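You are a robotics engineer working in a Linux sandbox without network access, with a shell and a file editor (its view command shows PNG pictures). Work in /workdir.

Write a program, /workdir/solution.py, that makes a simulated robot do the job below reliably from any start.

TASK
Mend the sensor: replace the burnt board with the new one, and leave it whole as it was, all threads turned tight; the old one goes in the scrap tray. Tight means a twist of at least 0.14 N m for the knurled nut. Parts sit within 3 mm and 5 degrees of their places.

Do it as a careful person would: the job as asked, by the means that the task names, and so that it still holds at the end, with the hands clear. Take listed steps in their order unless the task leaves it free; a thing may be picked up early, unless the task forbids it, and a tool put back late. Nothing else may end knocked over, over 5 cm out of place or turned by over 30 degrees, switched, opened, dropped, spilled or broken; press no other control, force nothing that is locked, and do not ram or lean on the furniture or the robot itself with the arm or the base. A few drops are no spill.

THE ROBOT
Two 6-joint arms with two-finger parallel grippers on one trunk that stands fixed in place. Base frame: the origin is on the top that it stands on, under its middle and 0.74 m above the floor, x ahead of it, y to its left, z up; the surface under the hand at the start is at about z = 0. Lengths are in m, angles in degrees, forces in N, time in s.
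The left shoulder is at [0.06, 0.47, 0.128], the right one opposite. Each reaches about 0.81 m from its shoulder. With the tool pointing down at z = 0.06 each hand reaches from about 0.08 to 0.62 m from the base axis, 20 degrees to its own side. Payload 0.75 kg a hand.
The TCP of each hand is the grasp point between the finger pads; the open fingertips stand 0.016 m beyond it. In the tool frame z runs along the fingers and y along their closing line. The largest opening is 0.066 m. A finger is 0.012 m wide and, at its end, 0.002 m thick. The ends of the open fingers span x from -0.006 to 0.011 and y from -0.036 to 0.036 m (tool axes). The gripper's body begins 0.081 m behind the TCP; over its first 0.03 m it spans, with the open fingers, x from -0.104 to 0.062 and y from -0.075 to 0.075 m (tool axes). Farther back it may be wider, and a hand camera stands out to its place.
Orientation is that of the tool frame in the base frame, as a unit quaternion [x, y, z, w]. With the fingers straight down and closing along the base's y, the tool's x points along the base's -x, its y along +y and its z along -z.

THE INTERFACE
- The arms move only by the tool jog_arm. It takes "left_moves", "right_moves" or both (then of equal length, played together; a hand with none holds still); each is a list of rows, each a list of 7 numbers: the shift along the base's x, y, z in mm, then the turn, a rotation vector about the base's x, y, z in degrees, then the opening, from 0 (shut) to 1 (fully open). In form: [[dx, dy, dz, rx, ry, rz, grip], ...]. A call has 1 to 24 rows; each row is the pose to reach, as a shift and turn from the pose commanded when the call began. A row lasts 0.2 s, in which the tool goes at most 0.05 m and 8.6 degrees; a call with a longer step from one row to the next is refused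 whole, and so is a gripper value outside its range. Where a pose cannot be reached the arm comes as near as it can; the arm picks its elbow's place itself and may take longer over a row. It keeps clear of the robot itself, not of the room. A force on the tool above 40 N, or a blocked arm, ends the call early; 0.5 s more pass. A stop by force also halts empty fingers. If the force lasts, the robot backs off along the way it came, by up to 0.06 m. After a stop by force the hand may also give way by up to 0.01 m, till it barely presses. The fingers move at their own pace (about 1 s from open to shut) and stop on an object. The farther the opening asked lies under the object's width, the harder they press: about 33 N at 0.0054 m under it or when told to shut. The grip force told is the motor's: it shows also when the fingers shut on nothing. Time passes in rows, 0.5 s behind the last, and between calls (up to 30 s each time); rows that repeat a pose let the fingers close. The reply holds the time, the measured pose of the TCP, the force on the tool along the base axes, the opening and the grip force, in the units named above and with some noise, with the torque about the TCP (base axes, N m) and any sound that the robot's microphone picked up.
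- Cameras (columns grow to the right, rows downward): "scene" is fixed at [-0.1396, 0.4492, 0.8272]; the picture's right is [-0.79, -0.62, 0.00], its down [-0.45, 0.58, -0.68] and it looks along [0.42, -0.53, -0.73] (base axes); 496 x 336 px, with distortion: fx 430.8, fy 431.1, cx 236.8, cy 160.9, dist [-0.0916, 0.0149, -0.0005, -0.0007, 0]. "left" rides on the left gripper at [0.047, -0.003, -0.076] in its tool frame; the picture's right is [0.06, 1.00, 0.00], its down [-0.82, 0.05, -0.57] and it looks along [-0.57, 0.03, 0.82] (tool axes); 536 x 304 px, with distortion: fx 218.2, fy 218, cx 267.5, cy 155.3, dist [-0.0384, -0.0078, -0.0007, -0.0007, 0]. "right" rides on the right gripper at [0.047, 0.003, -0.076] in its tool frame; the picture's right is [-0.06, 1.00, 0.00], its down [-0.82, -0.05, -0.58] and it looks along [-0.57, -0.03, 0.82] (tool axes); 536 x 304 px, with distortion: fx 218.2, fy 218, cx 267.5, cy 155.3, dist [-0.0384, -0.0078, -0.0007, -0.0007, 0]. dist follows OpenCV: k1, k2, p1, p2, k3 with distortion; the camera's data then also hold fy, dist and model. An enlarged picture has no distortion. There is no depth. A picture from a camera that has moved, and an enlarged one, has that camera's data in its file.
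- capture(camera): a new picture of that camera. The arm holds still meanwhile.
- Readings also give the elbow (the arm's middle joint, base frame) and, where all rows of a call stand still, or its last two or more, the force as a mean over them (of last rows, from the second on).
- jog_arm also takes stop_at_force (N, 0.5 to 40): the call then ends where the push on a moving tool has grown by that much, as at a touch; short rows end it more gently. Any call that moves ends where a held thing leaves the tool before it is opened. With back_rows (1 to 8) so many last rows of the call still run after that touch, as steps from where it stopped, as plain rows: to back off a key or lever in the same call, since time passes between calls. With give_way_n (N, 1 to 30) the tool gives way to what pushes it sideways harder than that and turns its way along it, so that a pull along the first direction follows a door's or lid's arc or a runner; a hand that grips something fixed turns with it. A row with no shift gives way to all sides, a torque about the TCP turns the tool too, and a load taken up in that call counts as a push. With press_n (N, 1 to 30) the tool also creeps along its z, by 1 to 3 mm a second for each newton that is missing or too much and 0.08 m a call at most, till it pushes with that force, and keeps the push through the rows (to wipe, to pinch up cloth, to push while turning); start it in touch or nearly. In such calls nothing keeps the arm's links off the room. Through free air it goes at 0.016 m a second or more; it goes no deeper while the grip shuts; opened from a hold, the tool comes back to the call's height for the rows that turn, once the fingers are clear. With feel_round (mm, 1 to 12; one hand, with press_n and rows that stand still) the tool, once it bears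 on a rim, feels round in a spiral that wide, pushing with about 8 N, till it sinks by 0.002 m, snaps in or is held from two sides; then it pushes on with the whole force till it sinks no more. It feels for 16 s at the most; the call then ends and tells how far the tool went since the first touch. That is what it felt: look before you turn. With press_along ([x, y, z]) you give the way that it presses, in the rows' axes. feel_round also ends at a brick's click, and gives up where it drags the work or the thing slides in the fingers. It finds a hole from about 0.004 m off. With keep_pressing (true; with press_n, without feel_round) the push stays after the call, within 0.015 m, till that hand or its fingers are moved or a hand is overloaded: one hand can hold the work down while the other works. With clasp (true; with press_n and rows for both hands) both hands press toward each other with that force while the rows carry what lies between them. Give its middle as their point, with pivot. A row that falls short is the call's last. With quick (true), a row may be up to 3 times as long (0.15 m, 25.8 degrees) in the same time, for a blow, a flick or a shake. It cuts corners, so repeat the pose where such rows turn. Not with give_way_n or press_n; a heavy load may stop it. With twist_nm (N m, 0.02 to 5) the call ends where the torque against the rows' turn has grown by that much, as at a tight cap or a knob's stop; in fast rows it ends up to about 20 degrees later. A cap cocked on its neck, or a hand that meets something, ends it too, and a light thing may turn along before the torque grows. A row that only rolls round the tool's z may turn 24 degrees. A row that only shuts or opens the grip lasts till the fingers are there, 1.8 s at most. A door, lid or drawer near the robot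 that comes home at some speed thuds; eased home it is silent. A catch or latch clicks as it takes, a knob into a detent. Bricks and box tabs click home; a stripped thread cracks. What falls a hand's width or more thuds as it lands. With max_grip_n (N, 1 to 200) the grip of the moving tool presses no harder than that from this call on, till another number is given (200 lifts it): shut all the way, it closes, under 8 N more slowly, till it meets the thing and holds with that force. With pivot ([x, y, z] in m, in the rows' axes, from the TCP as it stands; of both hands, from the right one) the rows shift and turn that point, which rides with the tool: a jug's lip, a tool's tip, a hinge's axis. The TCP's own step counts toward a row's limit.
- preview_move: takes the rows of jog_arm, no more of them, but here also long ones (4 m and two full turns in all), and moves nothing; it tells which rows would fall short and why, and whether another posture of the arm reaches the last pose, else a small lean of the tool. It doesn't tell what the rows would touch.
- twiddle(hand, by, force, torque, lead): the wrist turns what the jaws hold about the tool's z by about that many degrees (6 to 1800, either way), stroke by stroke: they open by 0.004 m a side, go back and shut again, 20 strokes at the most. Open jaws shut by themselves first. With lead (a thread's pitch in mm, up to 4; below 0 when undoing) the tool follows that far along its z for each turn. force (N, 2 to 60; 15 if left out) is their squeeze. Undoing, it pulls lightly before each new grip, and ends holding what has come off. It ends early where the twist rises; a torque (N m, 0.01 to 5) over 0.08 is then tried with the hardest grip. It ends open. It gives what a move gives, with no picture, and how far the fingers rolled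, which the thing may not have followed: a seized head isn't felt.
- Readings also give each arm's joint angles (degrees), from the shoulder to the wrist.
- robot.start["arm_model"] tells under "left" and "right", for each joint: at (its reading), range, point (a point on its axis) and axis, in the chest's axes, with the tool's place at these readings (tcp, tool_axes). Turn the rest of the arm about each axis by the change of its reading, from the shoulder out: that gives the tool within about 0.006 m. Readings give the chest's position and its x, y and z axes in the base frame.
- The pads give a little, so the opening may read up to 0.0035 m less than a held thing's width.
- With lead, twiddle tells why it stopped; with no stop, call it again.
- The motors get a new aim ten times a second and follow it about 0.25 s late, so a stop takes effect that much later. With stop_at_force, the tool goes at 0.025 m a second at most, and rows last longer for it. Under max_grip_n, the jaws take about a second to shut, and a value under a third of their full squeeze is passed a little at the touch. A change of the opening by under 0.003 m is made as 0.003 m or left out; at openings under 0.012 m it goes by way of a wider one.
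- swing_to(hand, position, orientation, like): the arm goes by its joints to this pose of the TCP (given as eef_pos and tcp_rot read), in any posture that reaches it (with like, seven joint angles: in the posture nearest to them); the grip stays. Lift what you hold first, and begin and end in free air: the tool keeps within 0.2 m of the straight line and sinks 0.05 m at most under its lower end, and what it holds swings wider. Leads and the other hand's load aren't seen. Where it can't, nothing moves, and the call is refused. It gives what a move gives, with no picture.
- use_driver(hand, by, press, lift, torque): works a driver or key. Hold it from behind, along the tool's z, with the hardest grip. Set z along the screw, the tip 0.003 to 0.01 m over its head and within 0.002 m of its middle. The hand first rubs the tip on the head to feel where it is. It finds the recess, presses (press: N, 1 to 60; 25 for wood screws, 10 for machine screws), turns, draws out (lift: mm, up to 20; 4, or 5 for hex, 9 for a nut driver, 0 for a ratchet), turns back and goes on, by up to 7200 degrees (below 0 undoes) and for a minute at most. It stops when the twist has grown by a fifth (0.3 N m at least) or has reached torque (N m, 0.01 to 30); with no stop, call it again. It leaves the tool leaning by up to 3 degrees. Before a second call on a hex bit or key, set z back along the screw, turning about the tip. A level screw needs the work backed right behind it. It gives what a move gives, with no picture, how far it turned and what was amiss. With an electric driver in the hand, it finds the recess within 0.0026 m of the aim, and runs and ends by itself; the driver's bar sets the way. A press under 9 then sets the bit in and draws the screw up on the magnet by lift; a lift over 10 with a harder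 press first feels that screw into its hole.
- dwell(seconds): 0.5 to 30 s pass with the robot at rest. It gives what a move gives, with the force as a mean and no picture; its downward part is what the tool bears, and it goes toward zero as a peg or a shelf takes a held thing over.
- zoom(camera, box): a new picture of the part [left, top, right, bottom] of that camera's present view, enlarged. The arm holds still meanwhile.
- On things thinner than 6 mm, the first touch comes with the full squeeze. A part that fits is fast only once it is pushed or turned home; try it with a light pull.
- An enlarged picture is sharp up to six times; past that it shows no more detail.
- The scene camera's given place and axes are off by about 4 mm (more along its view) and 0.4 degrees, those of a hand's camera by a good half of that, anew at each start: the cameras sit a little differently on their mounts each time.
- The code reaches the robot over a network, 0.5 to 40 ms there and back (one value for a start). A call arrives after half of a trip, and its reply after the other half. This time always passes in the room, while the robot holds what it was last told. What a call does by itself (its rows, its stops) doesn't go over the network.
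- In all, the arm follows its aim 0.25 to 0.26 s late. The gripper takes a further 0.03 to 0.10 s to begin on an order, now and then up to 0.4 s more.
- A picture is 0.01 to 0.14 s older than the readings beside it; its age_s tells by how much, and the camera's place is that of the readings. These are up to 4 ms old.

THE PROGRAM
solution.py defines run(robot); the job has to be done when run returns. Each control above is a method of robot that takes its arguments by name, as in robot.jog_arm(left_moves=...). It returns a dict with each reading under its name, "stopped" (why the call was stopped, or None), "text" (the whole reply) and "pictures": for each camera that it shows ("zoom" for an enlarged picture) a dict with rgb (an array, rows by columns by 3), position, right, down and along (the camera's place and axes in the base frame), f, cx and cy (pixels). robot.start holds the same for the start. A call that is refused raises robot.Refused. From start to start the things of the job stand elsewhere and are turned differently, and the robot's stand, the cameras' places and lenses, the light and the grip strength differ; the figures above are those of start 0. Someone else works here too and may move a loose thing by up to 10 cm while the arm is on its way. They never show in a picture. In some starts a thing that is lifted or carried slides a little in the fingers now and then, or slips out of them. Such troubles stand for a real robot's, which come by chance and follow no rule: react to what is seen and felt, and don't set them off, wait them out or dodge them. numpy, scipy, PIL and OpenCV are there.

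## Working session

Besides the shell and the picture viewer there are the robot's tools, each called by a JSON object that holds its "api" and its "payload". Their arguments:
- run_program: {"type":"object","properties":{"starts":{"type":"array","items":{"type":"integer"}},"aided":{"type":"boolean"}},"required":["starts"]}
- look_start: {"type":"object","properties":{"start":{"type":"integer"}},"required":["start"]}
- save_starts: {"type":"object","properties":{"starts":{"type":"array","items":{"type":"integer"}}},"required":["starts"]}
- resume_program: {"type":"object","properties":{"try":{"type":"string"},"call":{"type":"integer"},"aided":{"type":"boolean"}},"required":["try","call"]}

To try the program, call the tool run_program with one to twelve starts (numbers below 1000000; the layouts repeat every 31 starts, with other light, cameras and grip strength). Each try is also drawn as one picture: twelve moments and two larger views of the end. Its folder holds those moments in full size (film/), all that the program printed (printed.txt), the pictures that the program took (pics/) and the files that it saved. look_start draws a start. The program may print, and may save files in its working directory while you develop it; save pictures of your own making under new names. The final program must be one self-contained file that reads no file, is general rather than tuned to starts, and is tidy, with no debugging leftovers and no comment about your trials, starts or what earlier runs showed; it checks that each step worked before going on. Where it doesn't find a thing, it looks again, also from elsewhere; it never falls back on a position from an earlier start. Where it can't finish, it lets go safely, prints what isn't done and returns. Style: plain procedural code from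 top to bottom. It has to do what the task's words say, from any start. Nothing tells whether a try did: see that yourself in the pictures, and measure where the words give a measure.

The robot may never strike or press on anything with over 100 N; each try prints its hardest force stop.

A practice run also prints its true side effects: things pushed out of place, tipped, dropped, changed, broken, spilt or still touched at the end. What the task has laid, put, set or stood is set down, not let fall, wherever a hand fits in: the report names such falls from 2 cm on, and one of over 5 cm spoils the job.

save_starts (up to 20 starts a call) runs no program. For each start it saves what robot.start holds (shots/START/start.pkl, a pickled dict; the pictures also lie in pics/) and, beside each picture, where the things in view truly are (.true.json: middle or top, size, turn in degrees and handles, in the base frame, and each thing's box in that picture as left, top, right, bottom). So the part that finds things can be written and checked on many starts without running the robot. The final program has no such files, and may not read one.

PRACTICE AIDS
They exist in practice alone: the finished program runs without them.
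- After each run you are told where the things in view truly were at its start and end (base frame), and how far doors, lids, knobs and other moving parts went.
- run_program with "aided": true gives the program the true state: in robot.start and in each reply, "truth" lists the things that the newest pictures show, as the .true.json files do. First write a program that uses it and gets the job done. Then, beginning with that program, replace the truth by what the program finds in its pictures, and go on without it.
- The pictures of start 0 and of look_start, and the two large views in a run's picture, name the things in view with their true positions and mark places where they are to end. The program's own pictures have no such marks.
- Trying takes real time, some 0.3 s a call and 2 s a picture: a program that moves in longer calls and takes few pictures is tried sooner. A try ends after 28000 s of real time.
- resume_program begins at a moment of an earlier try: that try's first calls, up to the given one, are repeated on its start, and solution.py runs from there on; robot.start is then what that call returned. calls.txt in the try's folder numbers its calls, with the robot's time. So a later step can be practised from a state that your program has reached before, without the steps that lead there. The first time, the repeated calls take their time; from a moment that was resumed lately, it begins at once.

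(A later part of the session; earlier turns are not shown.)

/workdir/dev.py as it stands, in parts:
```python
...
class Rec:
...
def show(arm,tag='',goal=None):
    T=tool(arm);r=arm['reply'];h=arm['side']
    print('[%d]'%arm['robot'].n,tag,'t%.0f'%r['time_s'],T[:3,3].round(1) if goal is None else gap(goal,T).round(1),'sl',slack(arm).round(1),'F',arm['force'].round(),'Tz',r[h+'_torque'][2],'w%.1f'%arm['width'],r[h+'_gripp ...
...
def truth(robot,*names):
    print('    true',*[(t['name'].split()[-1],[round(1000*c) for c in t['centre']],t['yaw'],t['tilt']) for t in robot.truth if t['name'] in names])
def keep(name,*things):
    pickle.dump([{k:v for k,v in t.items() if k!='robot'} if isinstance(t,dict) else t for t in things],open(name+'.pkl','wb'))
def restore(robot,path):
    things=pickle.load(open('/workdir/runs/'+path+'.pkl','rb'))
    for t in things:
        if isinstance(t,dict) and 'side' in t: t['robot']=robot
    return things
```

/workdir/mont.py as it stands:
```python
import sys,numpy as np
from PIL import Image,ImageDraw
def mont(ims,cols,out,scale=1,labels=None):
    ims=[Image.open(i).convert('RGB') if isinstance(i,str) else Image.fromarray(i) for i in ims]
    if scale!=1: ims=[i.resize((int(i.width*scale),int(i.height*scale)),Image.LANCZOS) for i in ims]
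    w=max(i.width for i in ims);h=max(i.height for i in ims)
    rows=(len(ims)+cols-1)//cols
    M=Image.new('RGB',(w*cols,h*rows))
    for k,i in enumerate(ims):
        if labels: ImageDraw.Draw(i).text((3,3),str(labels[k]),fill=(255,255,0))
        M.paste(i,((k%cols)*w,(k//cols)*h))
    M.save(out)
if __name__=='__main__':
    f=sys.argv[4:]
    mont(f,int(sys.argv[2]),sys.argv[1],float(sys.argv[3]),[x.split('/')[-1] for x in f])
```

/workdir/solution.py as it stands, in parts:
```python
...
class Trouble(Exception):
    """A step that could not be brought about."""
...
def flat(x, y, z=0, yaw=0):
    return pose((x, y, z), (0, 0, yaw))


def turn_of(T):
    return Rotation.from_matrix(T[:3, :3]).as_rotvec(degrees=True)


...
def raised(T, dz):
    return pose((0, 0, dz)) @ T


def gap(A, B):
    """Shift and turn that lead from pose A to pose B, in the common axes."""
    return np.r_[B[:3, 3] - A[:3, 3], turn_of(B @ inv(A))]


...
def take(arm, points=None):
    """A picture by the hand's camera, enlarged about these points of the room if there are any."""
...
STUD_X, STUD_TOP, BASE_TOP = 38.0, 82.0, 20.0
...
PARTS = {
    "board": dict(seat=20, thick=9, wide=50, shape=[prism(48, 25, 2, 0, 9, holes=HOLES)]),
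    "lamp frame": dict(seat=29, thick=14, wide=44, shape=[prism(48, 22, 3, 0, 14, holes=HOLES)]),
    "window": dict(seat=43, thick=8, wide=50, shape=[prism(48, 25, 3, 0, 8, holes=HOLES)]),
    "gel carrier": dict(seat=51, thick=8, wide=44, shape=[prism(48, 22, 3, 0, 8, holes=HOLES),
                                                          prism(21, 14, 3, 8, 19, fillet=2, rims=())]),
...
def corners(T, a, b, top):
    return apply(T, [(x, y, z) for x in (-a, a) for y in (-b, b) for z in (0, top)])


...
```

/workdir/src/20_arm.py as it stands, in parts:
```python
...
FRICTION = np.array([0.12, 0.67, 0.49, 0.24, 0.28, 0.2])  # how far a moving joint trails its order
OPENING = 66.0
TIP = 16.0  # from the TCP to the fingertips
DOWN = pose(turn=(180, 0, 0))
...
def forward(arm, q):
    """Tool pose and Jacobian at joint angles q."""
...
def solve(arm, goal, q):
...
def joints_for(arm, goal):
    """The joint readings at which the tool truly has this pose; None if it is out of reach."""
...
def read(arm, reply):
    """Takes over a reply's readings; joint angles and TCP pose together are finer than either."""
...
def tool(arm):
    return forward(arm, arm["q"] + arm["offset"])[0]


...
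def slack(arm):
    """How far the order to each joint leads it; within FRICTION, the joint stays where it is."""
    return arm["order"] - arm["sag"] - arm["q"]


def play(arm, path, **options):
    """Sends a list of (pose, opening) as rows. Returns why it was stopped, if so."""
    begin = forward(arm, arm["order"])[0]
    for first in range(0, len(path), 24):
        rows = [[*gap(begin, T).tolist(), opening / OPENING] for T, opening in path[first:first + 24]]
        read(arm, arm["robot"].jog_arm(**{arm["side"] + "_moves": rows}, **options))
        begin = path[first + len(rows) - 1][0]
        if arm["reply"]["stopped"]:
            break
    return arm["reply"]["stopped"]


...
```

```bash
cd /workdir && python3 - <<'E'
p='src/20_arm.py';s=open(p).read()
s=s[:s.index('def play(')]
s+='''def play(arm, orders, opening=None, **options):
    """Gives the joints these orders in turn, as rows of jog_arm. Returns why it was stopped, if so."""
    opening = arm["opening"] = arm["opening"] if opening is None else opening
    path, last = [], arm["order"]
    for order in orders:
        change = gap(forward(arm, last)[0], forward(arm, order)[0])
        rolling = not np.any((order - last)[:5])
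        count = int(abs(order - last)[5] / 23.5 if rolling else max(norm(change[:3]) / 45, norm(change[3:]) / 8)) + 1
        path += [last + (order - last) * (k + 1) / count for k in range(count)]
        last = order
    for first in range(0, len(path), 24):
        begin = forward(arm, arm["order"])[0]
        rows = [[*gap(begin, forward(arm, order)[0]).tolist(), opening / OPENING] for order in path[first:first + 24]]
        read(arm, arm["robot"].jog_arm(**{arm["side"] + "_moves": rows}, **options))
        if arm["reply"]["stopped"]:
            arm["order"] = arm["q"]
            return arm["reply"]["stopped"]
        arm["order"] = path[first + len(rows) - 1]
    return None


def learn_sag(arm, before):
    """After a move through free air, each joint that moved trails its order by its friction."""
    moved = arm["q"] - before
    lead = np.where(abs(moved) > 0.4, np.sign(moved) * FRICTION, np.clip(slack(arm), -1.5 * FRICTION, 1.5 * FRICTION))
    arm["sag"] = arm["order"] - arm["q"] - lead


def go(arm, goal, step=35.0, opening=None, free=True, **options):
    """Takes the tool along a straight line to the goal, by so many mm a row, leading each joint by its friction."""
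    begin, end = arm["q"], joints_for(arm, goal)
    if end is None:
        raise Trouble("a place is out of the %s arm's reach" % arm["side"])
    origin = tool(arm)
    way = goal[:3, 3] - origin[:3, 3]
    swing = max(norm(turn_of(goal @ inv(origin))), abs(end - begin)[5] - abs(end - begin)[0])
    count = int(1.15 * max(norm(way) / step, swing / min(6.5, step / 3))) + 1
    path = [begin]
    for share in np.arange(1, count + 1) / count:
        share -= 0.15 * np.sin(2 * np.pi * share) / (2 * np.pi)
        q = begin + share * (end - begin) + arm["offset"]
        T = forward(arm, q)[0]
        T[:3, 3] = origin[:3, 3] + share * way
        straight = solve(arm, T, q)
        path.append((q if straight is None else straight) - arm["offset"])
    lead, orders = np.clip(slack(arm), -FRICTION, FRICTION), []
    for k in range(count):
        lead = np.where(abs(path[k + 1] - path[k]) > 0.03 / count, np.sign(path[k + 1] - path[k]) * FRICTION, lead)
        orders += [q + arm["sag"] + lead for q in (path[k:k + 2] if k == 0 and step < 20 else path[k + 1:k + 2])]
    stopped = play(arm, orders, opening, **options)
    if free and not stopped:
        learn_sag(arm, path[max(0, count - 3)] if count > 3 else begin)
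    return stopped


def settle(arm, goal, within=0.5, height=1.0, lean=0.8, tries=12, free=True):
    """Creeps to the goal, leaving the finest part to the wrist. Tells whether it got there."""
    scale = np.array([within, within, height, lean, lean, within])
    for attempt in range(tries + 1):
        T, J = forward(arm, arm["q"] + arm["offset"])
        miss = gap(T, goal) / scale
        there = max(norm(miss[:2]), abs(miss[2]), norm(miss[3:5]), abs(miss[5])) < 1
        if there or attempt == tries:
            return there
        J = J / scale[:, None]
        used = np.ones(6, bool)
        for _ in range(2):
            move = np.linalg.solve((J * used).T @ (J * used) + np.diag([8, 8, 8, 1, 1, 1]), (J * used).T @ miss)
            used = abs(move) > 0.05
        way, before = np.where(abs(move) > 0.03, np.sign(move), 0), arm["q"]
        stopped = play(arm, [arm["order"] + move + way * np.maximum(0.8 * FRICTION - way * slack(arm), 0)])
        if free and not stopped:
            learn_sag(arm, before)


def relax(arm):
    """Takes the strain off the joints, so that they don't creep."""
    play(arm, [arm["q"] + arm["sag"]])


def set_fingers(arm, opening, **options):
    play(arm, [arm["order"]] * 2, opening, **options)


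def wrist(arm, q=None):
    """The wrist's roll; above zero is anticlockwise seen from above."""
    return (arm["q"] if q is None else q)[5] * np.sign(arm["axes"][5, 2])


def with_wrist(arm, goal, angle):
    """The goal, turned about the tool's axis so that the wrist has this roll."""
    reachable = [(turn, q) for turn in (0, 90) for q in [joints_for(arm, goal @ flat(0, 0, 0, turn))] if q is not None]
    if not reachable:
        raise Trouble("a place is out of the %s arm's reach" % arm["side"])
    return goal @ flat(0, 0, 0, reachable[0][0] + wrist(arm, reachable[0][1]) - angle)


def roll(arm, angle, opening, step=23.0, **options):
    """Sets the fingers, then rolls the wrist alone by this angle."""
    count = int(abs(angle) / step) + 1
    change = np.array([0, 0, 0, 0, 0, angle * np.sign(arm["axes"][5, 2])])
    return play(arm, [arm["order"] + change * k / count for k in range(count + 1)], opening, **options)
'''
open(p,'w').write(s)
E
ls runs/012_start0/*.pkl
cat > e8.py <<'E'
def run(robot):
    robot=Rec(robot)
    arm,S,G=restore(robot,'012_start0/state107')
    read(arm,robot.start)
    # nut 1
    G=with_wrist(arm,S@flat(STUD_X,0,77+TIP)@DOWN,0)
    roll(arm,-wrist(arm),32);print(settle(arm,G));relax(arm);show(arm,'at',G)
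    set_fingers(arm,0,max_grip_n=25);show(arm,'shut',G)
    take(arm,corners(S@flat(STUD_X,0,70),18,18,25))
    go(arm,raised(G,16),5,free=False);show(arm,'up',raised(G,16));truth(robot,'knurled nut','sensor base')
    take(arm,corners(S@flat(STUD_X,0,70),18,18,35))
    def park(x,y,yaw,z):
        Q=flat(x,y,z+TIP,yaw)@DOWN
        go(arm,raised(Q,tool(arm)[2,3]-Q[2,3]));go(arm,raised(Q,12));settle(arm,raised(Q,10),2,1.5,1.5)
        go(arm,raised(Q,-1),4,free=False);show(arm,'down',Q);relax(arm)
        set_fingers(arm,min(66,arm['width']+16));go(arm,raised(Q,30),15);go(arm,raised(Q,60)@flat(25,0))
        take(arm,corners(flat(x,y,0,yaw),55,35,20))
        go(arm,raised(Q,110))
    park(90,240,90,4);truth(robot,'knurled nut')
    # nut 2
    G=with_wrist(arm,S@flat(-STUD_X,0,74+TIP)@DOWN,-100)
    go(arm,raised(G,20),opening=32);settle(arm,raised(G,12),1.5,2,2);go(arm,G,10);print(settle(arm,G));relax(arm);show(arm,'at',G)
    set_fingers(arm,0,max_grip_n=30);show(arm,'shut',G)
    def nut(): return min((t for t in robot.truth if t['name']=='knurled nut'),key=lambda t:norm(np.array(t['centre'][:2])*1000-G[:2,3]))['yaw']
    def base(): return [t['yaw'] for t in robot.truth if t['name']=='sensor base']
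    for a in [10]*7+[-10]*3+[-5]*22:
        roll(arm,a,0);print(a,'w %.1f sl %.2f Tz %.2f'%(wrist(arm),slack(arm)[5],arm['reply']['left_torque'][2]),nut(),base())
        if abs(base()[0]+121)>2: break
    roll(arm,165-wrist(arm),0)
    for k in range(7):
        roll(arm,-330,32)
        H=with_wrist(arm,raised(G,0.5*k),-165)
        if not settle(arm,H,1.5,2,1.2,0): settle(arm,H,0.8,1.2);relax(arm)
        roll(arm,330,0);show(arm,'rolled',H);truth(robot,'knurled nut','sensor base')
    G=tool(arm);go(arm,raised(G,16),5,free=False);show(arm,'up',raised(G,16));truth(robot,'knurled nut','sensor base')
    park(140,260,90,G[2,3]-TIP-73);truth(robot,'knurled nut')
    keep('state%d'%robot.n,arm,S)
    for name,spot,depth in (('bezel',(200,220,90),1.5),('gel carrier',(300,140,120),2.5),('window',(300,40,120),1.5),('lamp frame',(200,330,160),5),('board',(130,320,100),2.5)):
        part=PARTS[name]
        for V in (flat(35,0,140),flat(20,0,part['seat']+50)):
            go(arm,S@V@DOWN,opening=64);take(arm,corners(S,70,50,82))
        G=S@flat(3,0,part['seat']+depth+TIP)@DOWN
        settle(arm,raised(G,15),1,1.5,1);go(arm,G,8);print(name,settle(arm,G));relax(arm)
        set_fingers(arm,0,max_grip_n=25);show(arm,'shut',G)
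        U=raised(G,90-part['seat']);go(arm,U,6,free=False);show(arm,'up',U);truth(robot,'sensor base')
        take(arm);take(arm,corners(S@flat(0,0,90),52,30,10))
        park(*spot,depth)
        keep('state%d'%robot.n,arm,S)
    for V in (flat(35,0,140),flat(30,0,110)):
        go(arm,S@V@DOWN,opening=64);take(arm,corners(S,70,50,82))
    keep('state%d'%robot.n,arm,S)
E
cat src/[1-4]*.py dev.py e8.py > solution.py; tail -c 300 runs/012_start0/calls.txt
```

```text
runs/012_start0/rec.pkl
runs/012_start0/state109.pkl
runs/012_start0/state11.pkl
runs/012_start0/state16.pkl
runs/012_start0/state24.pkl
runs/012_start0/state27.pkl
runs/012_start0/state30.pkl
runs/012_start0/state33.pkl
runs/012_start0/state47.pkl
runs/012_start0/state61.pkl
runs/012_start0/state75.pkl
runs/012_start0/state92.pkl
136 205.6 s jog_arm
137 206.3 s jog_arm
138 207.0 s jog_arm
139 207.8 s jog_arm
140 208.7 s jog_arm
141 209.4 s jog_arm
142 210.2 s jog_arm
143 210.9 s jog_arm
144 211.6 s jog_arm
145 212.4 s jog_arm
146 213.1 s jog_arm
147 213.8 s jog_arm
148 214.5 s jog_arm
149 215.2 s jog_arm
150 215.9 s jog_arm
```

```bash
cd /workdir && sed -i 's/state107/state109/' e8.py && cat src/[1-4]*.py dev.py e8.py > solution.py
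```

```text
(no output)
```

{"api": "resume_program", "payload": {"try": "012_start0", "call": 150, "aided": true}}

```text
start 0: the program ran to its end; ended at 535 s after 291 calls; force stops 0; side effects: none; picture: runs/014_start0/film.png
truly, at the start (base frame, m): sensor base middle [0.186, 0.066, 0.041], turned -121.0 degrees; board middle [0.33, 0.262, 0.008], turned -96.0 degrees; lamp frame middle [0.186, 0.066, 0.036], turned -121.0 degrees; acrylic window middle [0.186, 0.066, 0.047], turned -121.0 degrees; gel carrier middle [0.186, 0.066, 0.06], turned -121.0 degrees; sensor bezel middle [0.186, 0.066, 0.063], turned -121.0 degrees; knurled nut middle [0.205, 0.098, 0.073], turned -121.0 degrees; knurled nut middle [0.166, 0.033, 0.073], turned -121.0 degrees; burnt board middle [0.186, 0.066, 0.028], turned -121.0 degrees; scrap top [0.312, -0.246, 0.004], turned -110.0 degrees; touch sensor leaflet middle [0.534, 0.088, 0.133], turned -81.0 degrees; scrap tray middle [0.312, -0.246, 0.013], turned -110.0 degrees; backdrop cloth middle [0.324, 0.508, 0.02], its own corners [[0.223, 0.583, 0.005], [0.269, 0.487, 0.001], [0.374, 0.417, 0.001], [0.364, 0.628, 0.001]], 28% lying open
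truly, at the end (base frame, m): sensor base middle [0.182, 0.065, 0.041], turned -118.0 degrees; board middle [0.33, 0.262, 0.008], turned -96.0 degrees; lamp frame middle [0.199, 0.328, 0.007], turned -17.0 degrees; acrylic window middle [0.302, 0.037, 0.004], turned -57.0 degrees; gel carrier middle [0.301, 0.136, 0.01], turned -56.0 degrees; sensor bezel middle [0.198, 0.213, 0.004], turned -87.0 degrees; knurled nut middle [0.082, 0.237, 0.007], turned 110.0 degrees; knurled nut middle [0.136, 0.262, 0.007], turned 113.0 degrees; burnt board middle [0.182, 0.064, 0.028], turned -119.0 degrees; scrap top [0.312, -0.246, 0.004], turned -110.0 degrees; scrap tray middle [0.312, -0.246, 0.013], turned -110.0 degrees; touch sensor leaflet middle [0.534, 0.088, 0.133], turned -81.0 degrees; backdrop cloth middle [0.324, 0.508, 0.02], its own corners [[0.223, 0.583, 0.005], [0.269, 0.487, 0.001], [0.374, 0.417, 0.001], [0.364, 0.628, 0.001]], 28% lying open
.] Tz 0.04 w17.5 32.7 
    true ('base', [182, 65, 41], -118.0, 0) ('nut', [82, 237, 7], 110.0, 0) ('nut', [166, 31, 98], -67.0, 0)
[114] down t370 [-0.2  1.4  0.7  0.2 -0.   0.2] sl [-0.   1.1  0.5 -0.1 -0.9 -0.1] F [-1.  3. 14.] Tz 0.03 w17.5 32.9 
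    true ('nut', [82, 237, 7], 110.0, 0) ('nut', [136, 262, 7], 113.0, 0)
bezel True
[137] shut t389 [-2.7 -0.6  0.2 -0.1  0.  -0.5] sl [-0.3  0.   0.  -0.1 -0.1  0. ] F [-0.  1.  1.] Tz 0.01 w49.8 22.1 
[138] up t391 [-0.8  0.4 -2.7  0.6  0.  -0.2] sl [-0.3 -1.1 -0.5 -0.1  0.1  0.2] F [ 0. -0. -6.] Tz -0.02 w49.8 21.5 
    true ('base', [182, 65, 41], -118.0, 0)
[144] down t396 [ 0.2 -1.9  0.5  0.  -0.3  0. ] sl [-0.4  0.7  0.9  0.6 -0.6 -0.8] F [-0. -0.  8.] Tz -0.02 w49.8 21.4 
gel carrier True
[170] shut t417 [-1.8  0.4  0.   0.3  0.3 -0.6] sl [-0.3 -0.   0.1 -0.  -0.4  0.1] F [-2.  2. -1.] Tz 0.02 w43.7 21.7 
[171] up t420 [ 0.4 -1.  -0.8  0.4 -0.3 -0.3] sl [-0.3 -1.1 -0.   0.2 -0.   0.1] F [ 1. -1. -6.] Tz -0.01 w43.7 22.5 
    true ('base', [182, 65, 41], -118.0, 0)
[177] down t426 [ 0.1  0.4  0.9 -0.2 -0.2  0.1] sl [ 0.1  1.   0.3  0.3 -0.3 -0.3] F [-4.  6.  9.] Tz -0.02 w43.7 22.3 
window True
[198] shut t444 [-2.1  0.2  0.   0.4 -0.1 -0. ] sl [-0.2 -0.   0.1 -0.1 -0.2  0. ] F [-1.  1. -0.] Tz 0.02 w49.4 22.4 
[199] up t447 [-2.1 -0.3 -2.9  0.1  0.3 -0. ] sl [-0.3 -0.9 -0.7 -0.   0.6 -0.3] F [ 0. -0. -6.] Tz 0.03 w49.4 22.4 
    true ('base', [182, 65, 41], -118.0, 0)
[209] down t456 [ 0.   0.7  0.9  0.  -0.4 -0.2] sl [ 0.   1.1  0.2  0.1 -0.2 -0.2] F [ 1. -2.  7.] Tz -0.02 w49.4 21.8 
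lamp frame False
[244] shut t485 [-2.2  1.  -2.4  0.3  0.2  0. ] sl [-0.   0.  -0.2 -0.   0.1 -0. ] F [ 1. -2. -1.] Tz 0.0 w43.3 22.1 
[245] up t488 [ 0.5  0.8 -2.9  0.6  0.1 -0.2] sl [-0.1 -1.1 -0.4 -0.1  0.1  0. ] F [-0. -1. -6.] Tz 0.06 w43.3 22.6 
    true ('base', [182, 65, 41], -118.0, 0)
[252] down t497 [-0.5  1.  -0.8 -0.   0.1 -0.4] sl [ 0.   0.9  0.3  0.1 -0.4  0.4] F [ 0. -1.  6.] Tz -0.01 w43.3 21.9 
board True
[274] shut t518 [-2.2 -0.1 -0.9  0.1 -0.2 -0.3] sl [-0.3 -0.   0.  -0.1 -0.3  0. ] F [-2.  4.  0.] Tz 0.02 w50.2 21.9 
[275] up t521 [ -2.   -2.1 -11.8   0.7   0.2  -0.2] sl [-0.4 -0.1  0.4  0.2  0.7 -0.4] F [-0.  2. -1.] Tz 0.01 w17.1 0.1 stopped in row 14 (left hand): the held thing left the tool; the commanded pose is now the measured one
    true ('base', [182, 65, 41], -118.0, 0)
[281] down t527 [-0.4  2.1 -0.1  0.1 -0.2  0.4] sl [-0.   1.3  0.2  0.1 -0.7 -0.6] F [ 1. -0.  4.] Tz 0.03 w0.0 25.9
```

```bash
cd /workdir; cat runs/014_start0/printed.txt
```

```text
False
[14] at t228 [-0.7  0.6 -0.5 -0.2  0.1 -0.1] sl [ 0.  -0.  -0.1 -0.1  0.2  0. ] F [ 3. -6.  1.] Tz -0.04 w32.3 0.1 
[15] shut t229 [ 0.5  1.6 -0.3 -0.1  0.2  0.1] sl [ 0.2  0.  -0.1 -0.1  0.1  0. ] F [ 3. -6.  1.] Tz -0.03 w18.6 21.7 
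[17] up t230 [ 0.1  1.5 -1.2 -0.   0.   0.3] sl [ 0.2 -0.5 -1.  -0.3  0.6  0.1] F [ 1. -1. -5.] Tz 0.0 w18.6 21.9 
    true ('base', [186, 66, 41], -121.0, 0) ('nut', [205, 98, 95], 123.0, 0) ('nut', [166, 33, 73], -121.0, 0)
[22] down t235 [-2.7  0.8 -0.7  0.3  0.1 -0.3] sl [-0.7  0.7  0.5 -0.3 -0.7 -0.5] F [-1. -1.  6.] Tz -0.02 w17.9 19.8 
    true ('nut', [82, 237, 7], 110.0, 0) ('nut', [166, 33, 73], -121.0, 0)
False
[45] at t256 [-1.1 -0.3  0.5  0.2  0.2 -0. ] sl [-0.   0.   0.  -0.1  0.1  0.2] F [ 1. -5. -0.] Tz 0.01 w33.8 0.1 
[46] shut t257 [-1.   0.6  0.5  0.5  0.2 -0. ] sl [-0.   0.  -0.  -0.  -0.1  0.2] F [ 0. -2. -1.] Tz 0.01 w18.6 33.2 
10 w -90.8 sl 1.00 Tz -0.13 -112.0 [-121.0]
10 w -80.6 sl 0.80 Tz -0.10 -102.0 [-121.0]
10 w -70.7 sl 0.89 Tz -0.10 -92.0 [-121.0]
10 w -60.5 sl 0.68 Tz -0.07 -81.0 [-121.0]
10 w -50.1 sl 0.29 Tz -0.05 -71.0 [-121.0]
10 w -40.3 sl 0.48 Tz -0.07 -61.0 [-121.0]
10 w -30.5 sl 0.68 Tz -0.05 -51.0 [-121.0]
-10 w -39.7 sl -0.12 Tz -0.01 -60.0 [-121.0]
-10 w -49.5 sl -0.28 Tz 0.01 -70.0 [-121.0]
-10 w -59.4 sl -0.40 Tz 0.02 -80.0 [-121.0]
-5 w -64.2 sl -0.61 Tz 0.07 -85.0 [-121.0]
-5 w -69.3 sl -0.48 Tz 0.04 -90.0 [-121.0]
-5 w -74.4 sl -0.41 Tz 0.04 -95.0 [-121.0]
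-5 w -79.3 sl -0.49 Tz 0.11 -100.0 [-121.0]
-5 w -84.0 sl -0.79 Tz 0.06 -104.0 [-121.0]
-5 w -89.2 sl -0.62 Tz 0.08 -109.0 [-121.0]
-5 w -93.9 sl -0.91 Tz 0.17 -114.0 [-121.0]
-5 w -99.4 sl -0.41 Tz 0.10 -116.0 [-121.0]
-5 w -104.0 sl -0.81 Tz 0.10 -116.0 [-121.0]
-5 w -109.0 sl -0.82 Tz 0.15 -117.0 [-121.0]
-5 w -113.8 sl -1.01 Tz 0.17 -121.0 [-121.0]
-5 w -118.7 sl -1.13 Tz 0.16 -126.0 [-121.0]
-5 w -123.3 sl -1.50 Tz 0.22 -130.0 [-121.0]
-5 w -128.1 sl -1.72 Tz 0.27 -134.0 [-121.0]
-5 w -132.7 sl -2.10 Tz 0.32 -138.0 [-121.0]
-5 w -137.8 sl -2.02 Tz 0.35 -142.0 [-121.0]
-5 w -142.4 sl -2.40 Tz 0.37 -146.0 [-121.0]
-5 w -146.8 sl -3.00 Tz 0.48 -150.0 [-121.0]
-5 w -152.2 sl -2.59 Tz 0.38 -152.0 [-121.0]
-5 w -157.2 sl -2.60 Tz 0.38 -152.0 [-121.0]
-5 w -162.7 sl -2.12 Tz 0.35 -152.0 [-121.0]
-5 w -168.3 sl -1.49 Tz 0.26 -153.0 [-122.0]
[81] rolled t299 [ -0.3  -1.3   2.1  -0.1  -0.1 -31.9] sl [-0.   0.2  0.   0.   0.4  0.3] F [ 1. -1. -2.] Tz 0.0 w17.5 33.2 
    true ('base', [185, 66, 41], -121.0, 0) ('nut', [82, 237, 7], 110.0, 0) ('nut', [166, 33, 75], 114.0, 0)
[83] rolled t307 [ -0.3   0.3   2.6   0.2   0.  -31.9] sl [ 0.   0.3  0.1  0.1 -0.2  0.4] F [-0. -1.  1.] Tz -0.01 w18.6 33.5 
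    true ('base', [185, 66, 41], -121.0, 0) ('nut', [82, 237, 7], 110.0, 0) ('nut', [166, 33, 76], 82.0, 0)
[85] rolled t315 [ -0.4  -0.9   2.5  -0.2  -0.1 -31.8] sl [-0.   0.4  0.  -0.   0.2  0.3] F [ 1. -1.  2.] Tz -0.03 w18.2 32.9 
    true ('base', [185, 66, 41], -121.0, 0) ('nut', [82, 237, 7], 110.0, 0) ('nut', [166, 33, 77], 54.0, 0)
[94] rolled t328 [ -1.2  -2.4   3.3  -0.5  -0.2 -31.5] sl [-0.3  0.2  0.2  0.1  0.2  1. ] F [-2.  3.  0.] Tz -0.03 w17.5 33.0 
    true ('base', [182, 65, 41], -118.0, 0) ('nut', [82, 237, 7], 110.0, 0) ('nut', [165, 31, 78], 22.0, 0)
[104] rolled t342 [ -1.1  -0.6   1.1   0.2  -0.1 -30.6] sl [-0.2  0.   0.1  0.1 -0.1  0.4] F [-2.  2. -2.] Tz -0.07 w18.2 32.8 
    true ('base', [182, 65, 41], -118.0, 0) ('nut', [82, 237, 7], 110.0, 0) ('nut', [165, 31, 79], -12.0, 0)
[106] rolled t350 [ -0.7  -0.8   1.7   0.1  -0.1 -30.5] sl [-0.2  0.1  0.2  0.  -0.2  0.4] F [-0. -3.  1.] Tz -0.02 w18.6 32.7 
    true ('base', [182, 65, 41], -118.0, 0) ('nut', [82, 237, 7], 110.0, 0) ('nut', [165, 31, 79], -43.0, 1)
[108] rolled t358 [ -0.9  -0.7   1.6   0.1   0.1 -30.4] sl [-0.1  0.1  0.3 -0.1 -0.3  0.4] F [-1.  2. -0.] Tz 0.0 w17.5 33.1 
    true ('base', [182, 65, 41], -118.0, 0) ('nut', [82, 237, 7], 110.0, 0) ('nut', [165, 31, 80], -67.0, 0)
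[109] up t360 [ 0.4 -0.3  2.1  0.1 -0.2  0.1] sl [-0.2 -0.7 -0.   0.1 -0.2  0. ] F [ 0. -1. -6.] Tz 0.04 w17.5 32.7 
    true ('base', [182, 65, 41], -118.0, 0) ('nut', [82, 237, 7], 110.0, 0) ('nut', [166, 31, 98], -67.0, 0)
[114] down t370 [-0.2  1.4  0.7  0.2 -0.   0.2] sl [-0.   1.1  0.5 -0.1 -0.9 -0.1] F [-1.  3. 14.] Tz 0.03 w17.5 32.9 
    true ('nut', [82, 237, 7], 110.0, 0) ('nut', [136, 262, 7], 113.0, 0)
bezel True
[137] shut t389 [-2.7 -0.6  0.2 -0.1  0.  -0.5] sl [-0.3  0.   0.  -0.1 -0.1  0. ] F [-0.  1.  1.] Tz 0.01 w49.8 22.1 
[138] up t391 [-0.8  0.4 -2.7  0.6  0.  -0.2] sl [-0.3 -1.1 -0.5 -0.1  0.1  0.2] F [ 0. -0. -6.] Tz -0.02 w49.8 21.5 
    true ('base', [182, 65, 41], -118.0, 0)
[144] down t396 [ 0.2 -1.9  0.5  0.  -0.3  0. ] sl [-0.4  0.7  0.9  0.6 -0.6 -0.8] F [-0. -0.  8.] Tz -0.02 w49.8 21.4 
gel carrier True
[170] shut t417 [-1.8  0.4  0.   0.3  0.3 -0.6] sl [-0.3 -0.   0.1 -0.  -0.4  0.1] F [-2.  2. -1.] Tz 0.02 w43.7 21.7 
[171] up t420 [ 0.4 -1.  -0.8  0.4 -0.3 -0.3] sl [-0.3 -1.1 -0.   0.2 -0.   0.1] F [ 1. -1. -6.] Tz -0.01 w43.7 22.5 
    true ('base', [182, 65, 41], -118.0, 0)
[177] down t426 [ 0.1  0.4  0.9 -0.2 -0.2  0.1] sl [ 0.1  1.   0.3  0.3 -0.3 -0.3] F [-4.  6.  9.] Tz -0.02 w43.7 22.3 
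window True
[198] shut t444 [-2.1  0.2  0.   0.4 -0.1 -0. ] sl [-0.2 -0.   0.1 -0.1 -0.2  0. ] F [-1.  1. -0.] Tz 0.02 w49.4 22.4 
[199] up t447 [-2.1 -0.3 -2.9  0.1  0.3 -0. ] sl [-0.3 -0.9 -0.7 -0.   0.6 -0.3] F [ 0. -0. -6.] Tz 0.03 w49.4 22.4 
    true ('base', [182, 65, 41], -118.0, 0)
[209] down t456 [ 0.   0.7  0.9  0.  -0.4 -0.2] sl [ 0.   1.1  0.2  0.1 -0.2 -0.2] F [ 1. -2.  7.] Tz -0.02 w49.4 21.8 
lamp frame False
[244] shut t485 [-2.2  1.  -2.4  0.3  0.2  0. ] sl [-0.   0.  -0.2 -0.   0.1 -0. ] F [ 1. -2. -1.] Tz 0.0 w43.3 22.1 
[245] up t488 [ 0.5  0.8 -2.9  0.6  0.1 -0.2] sl [-0.1 -1.1 -0.4 -0.1  0.1  0. ] F [-0. -1. -6.] Tz 0.06 w43.3 22.6 
    true ('base', [182, 65, 41], -118.0, 0)
[252] down t497 [-0.5  1.  -0.8 -0.   0.1 -0.4] sl [ 0.   0.9  0.3  0.1 -0.4  0.4] F [ 0. -1.  6.] Tz -0.01 w43.3 21.9 
board True
[274] shut t518 [-2.2 -0.1 -0.9  0.1 -0.2 -0.3] sl [-0.3 -0.   0.  -0.1 -0.3  0. ] F [-2.  4.  0.] Tz 0.02 w50.2 21.9 
[275] up t521 [ -2.   -2.1 -11.8   0.7   0.2  -0.2] sl [-0.4 -0.1  0.4  0.2  0.7 -0.4] F [-0.  2. -1.] Tz 0.01 w17.1 0.1 stopped in row 14 (left hand): the held thing left the tool; the commanded pose is now the measured one
    true ('base', [182, 65, 41], -118.0, 0)
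[281] down t527 [-0.4  2.1 -0.1  0.1 -0.2  0.4] sl [-0.   1.3  0.2  0.1 -0.7 -0.6] F [ 1. -0.  4.] Tz 0.03 w0.0 25.9 
```

```bash
cd /workdir; ls runs/014_start0/pics/*.png | wc -l; F=($(ls runs/014_start0/pics/*.png | grep -v 000_)); echo ${F[@]##*/}; python3 mont.py tmp/m1.png 3 1 ${F[@]:0:14}; python3 mont.py tmp/m2.png 3 1 ${F[@]:14:20}
```

```text
31
195_zoom.png 198_zoom.png 207_zoom.png 308_zoom.png 311_zoom.png 313_zoom.png 328_left.png 329_zoom.png 339_zoom.png 342_zoom.png 344_zoom.png 363_left.png 364_zoom.png 373_zoom.png 376_zoom.png 378_zoom.png 392_left.png 393_zoom.png 406_zoom.png 410_zoom.png 412_zoom.png 440_left.png 441_zoom.png 451_zoom.png 454_zoom.png 456_zoom.png 471_left.png 472_zoom.png 481_zoom.png 484_zoom.png 486_zoom.png
```

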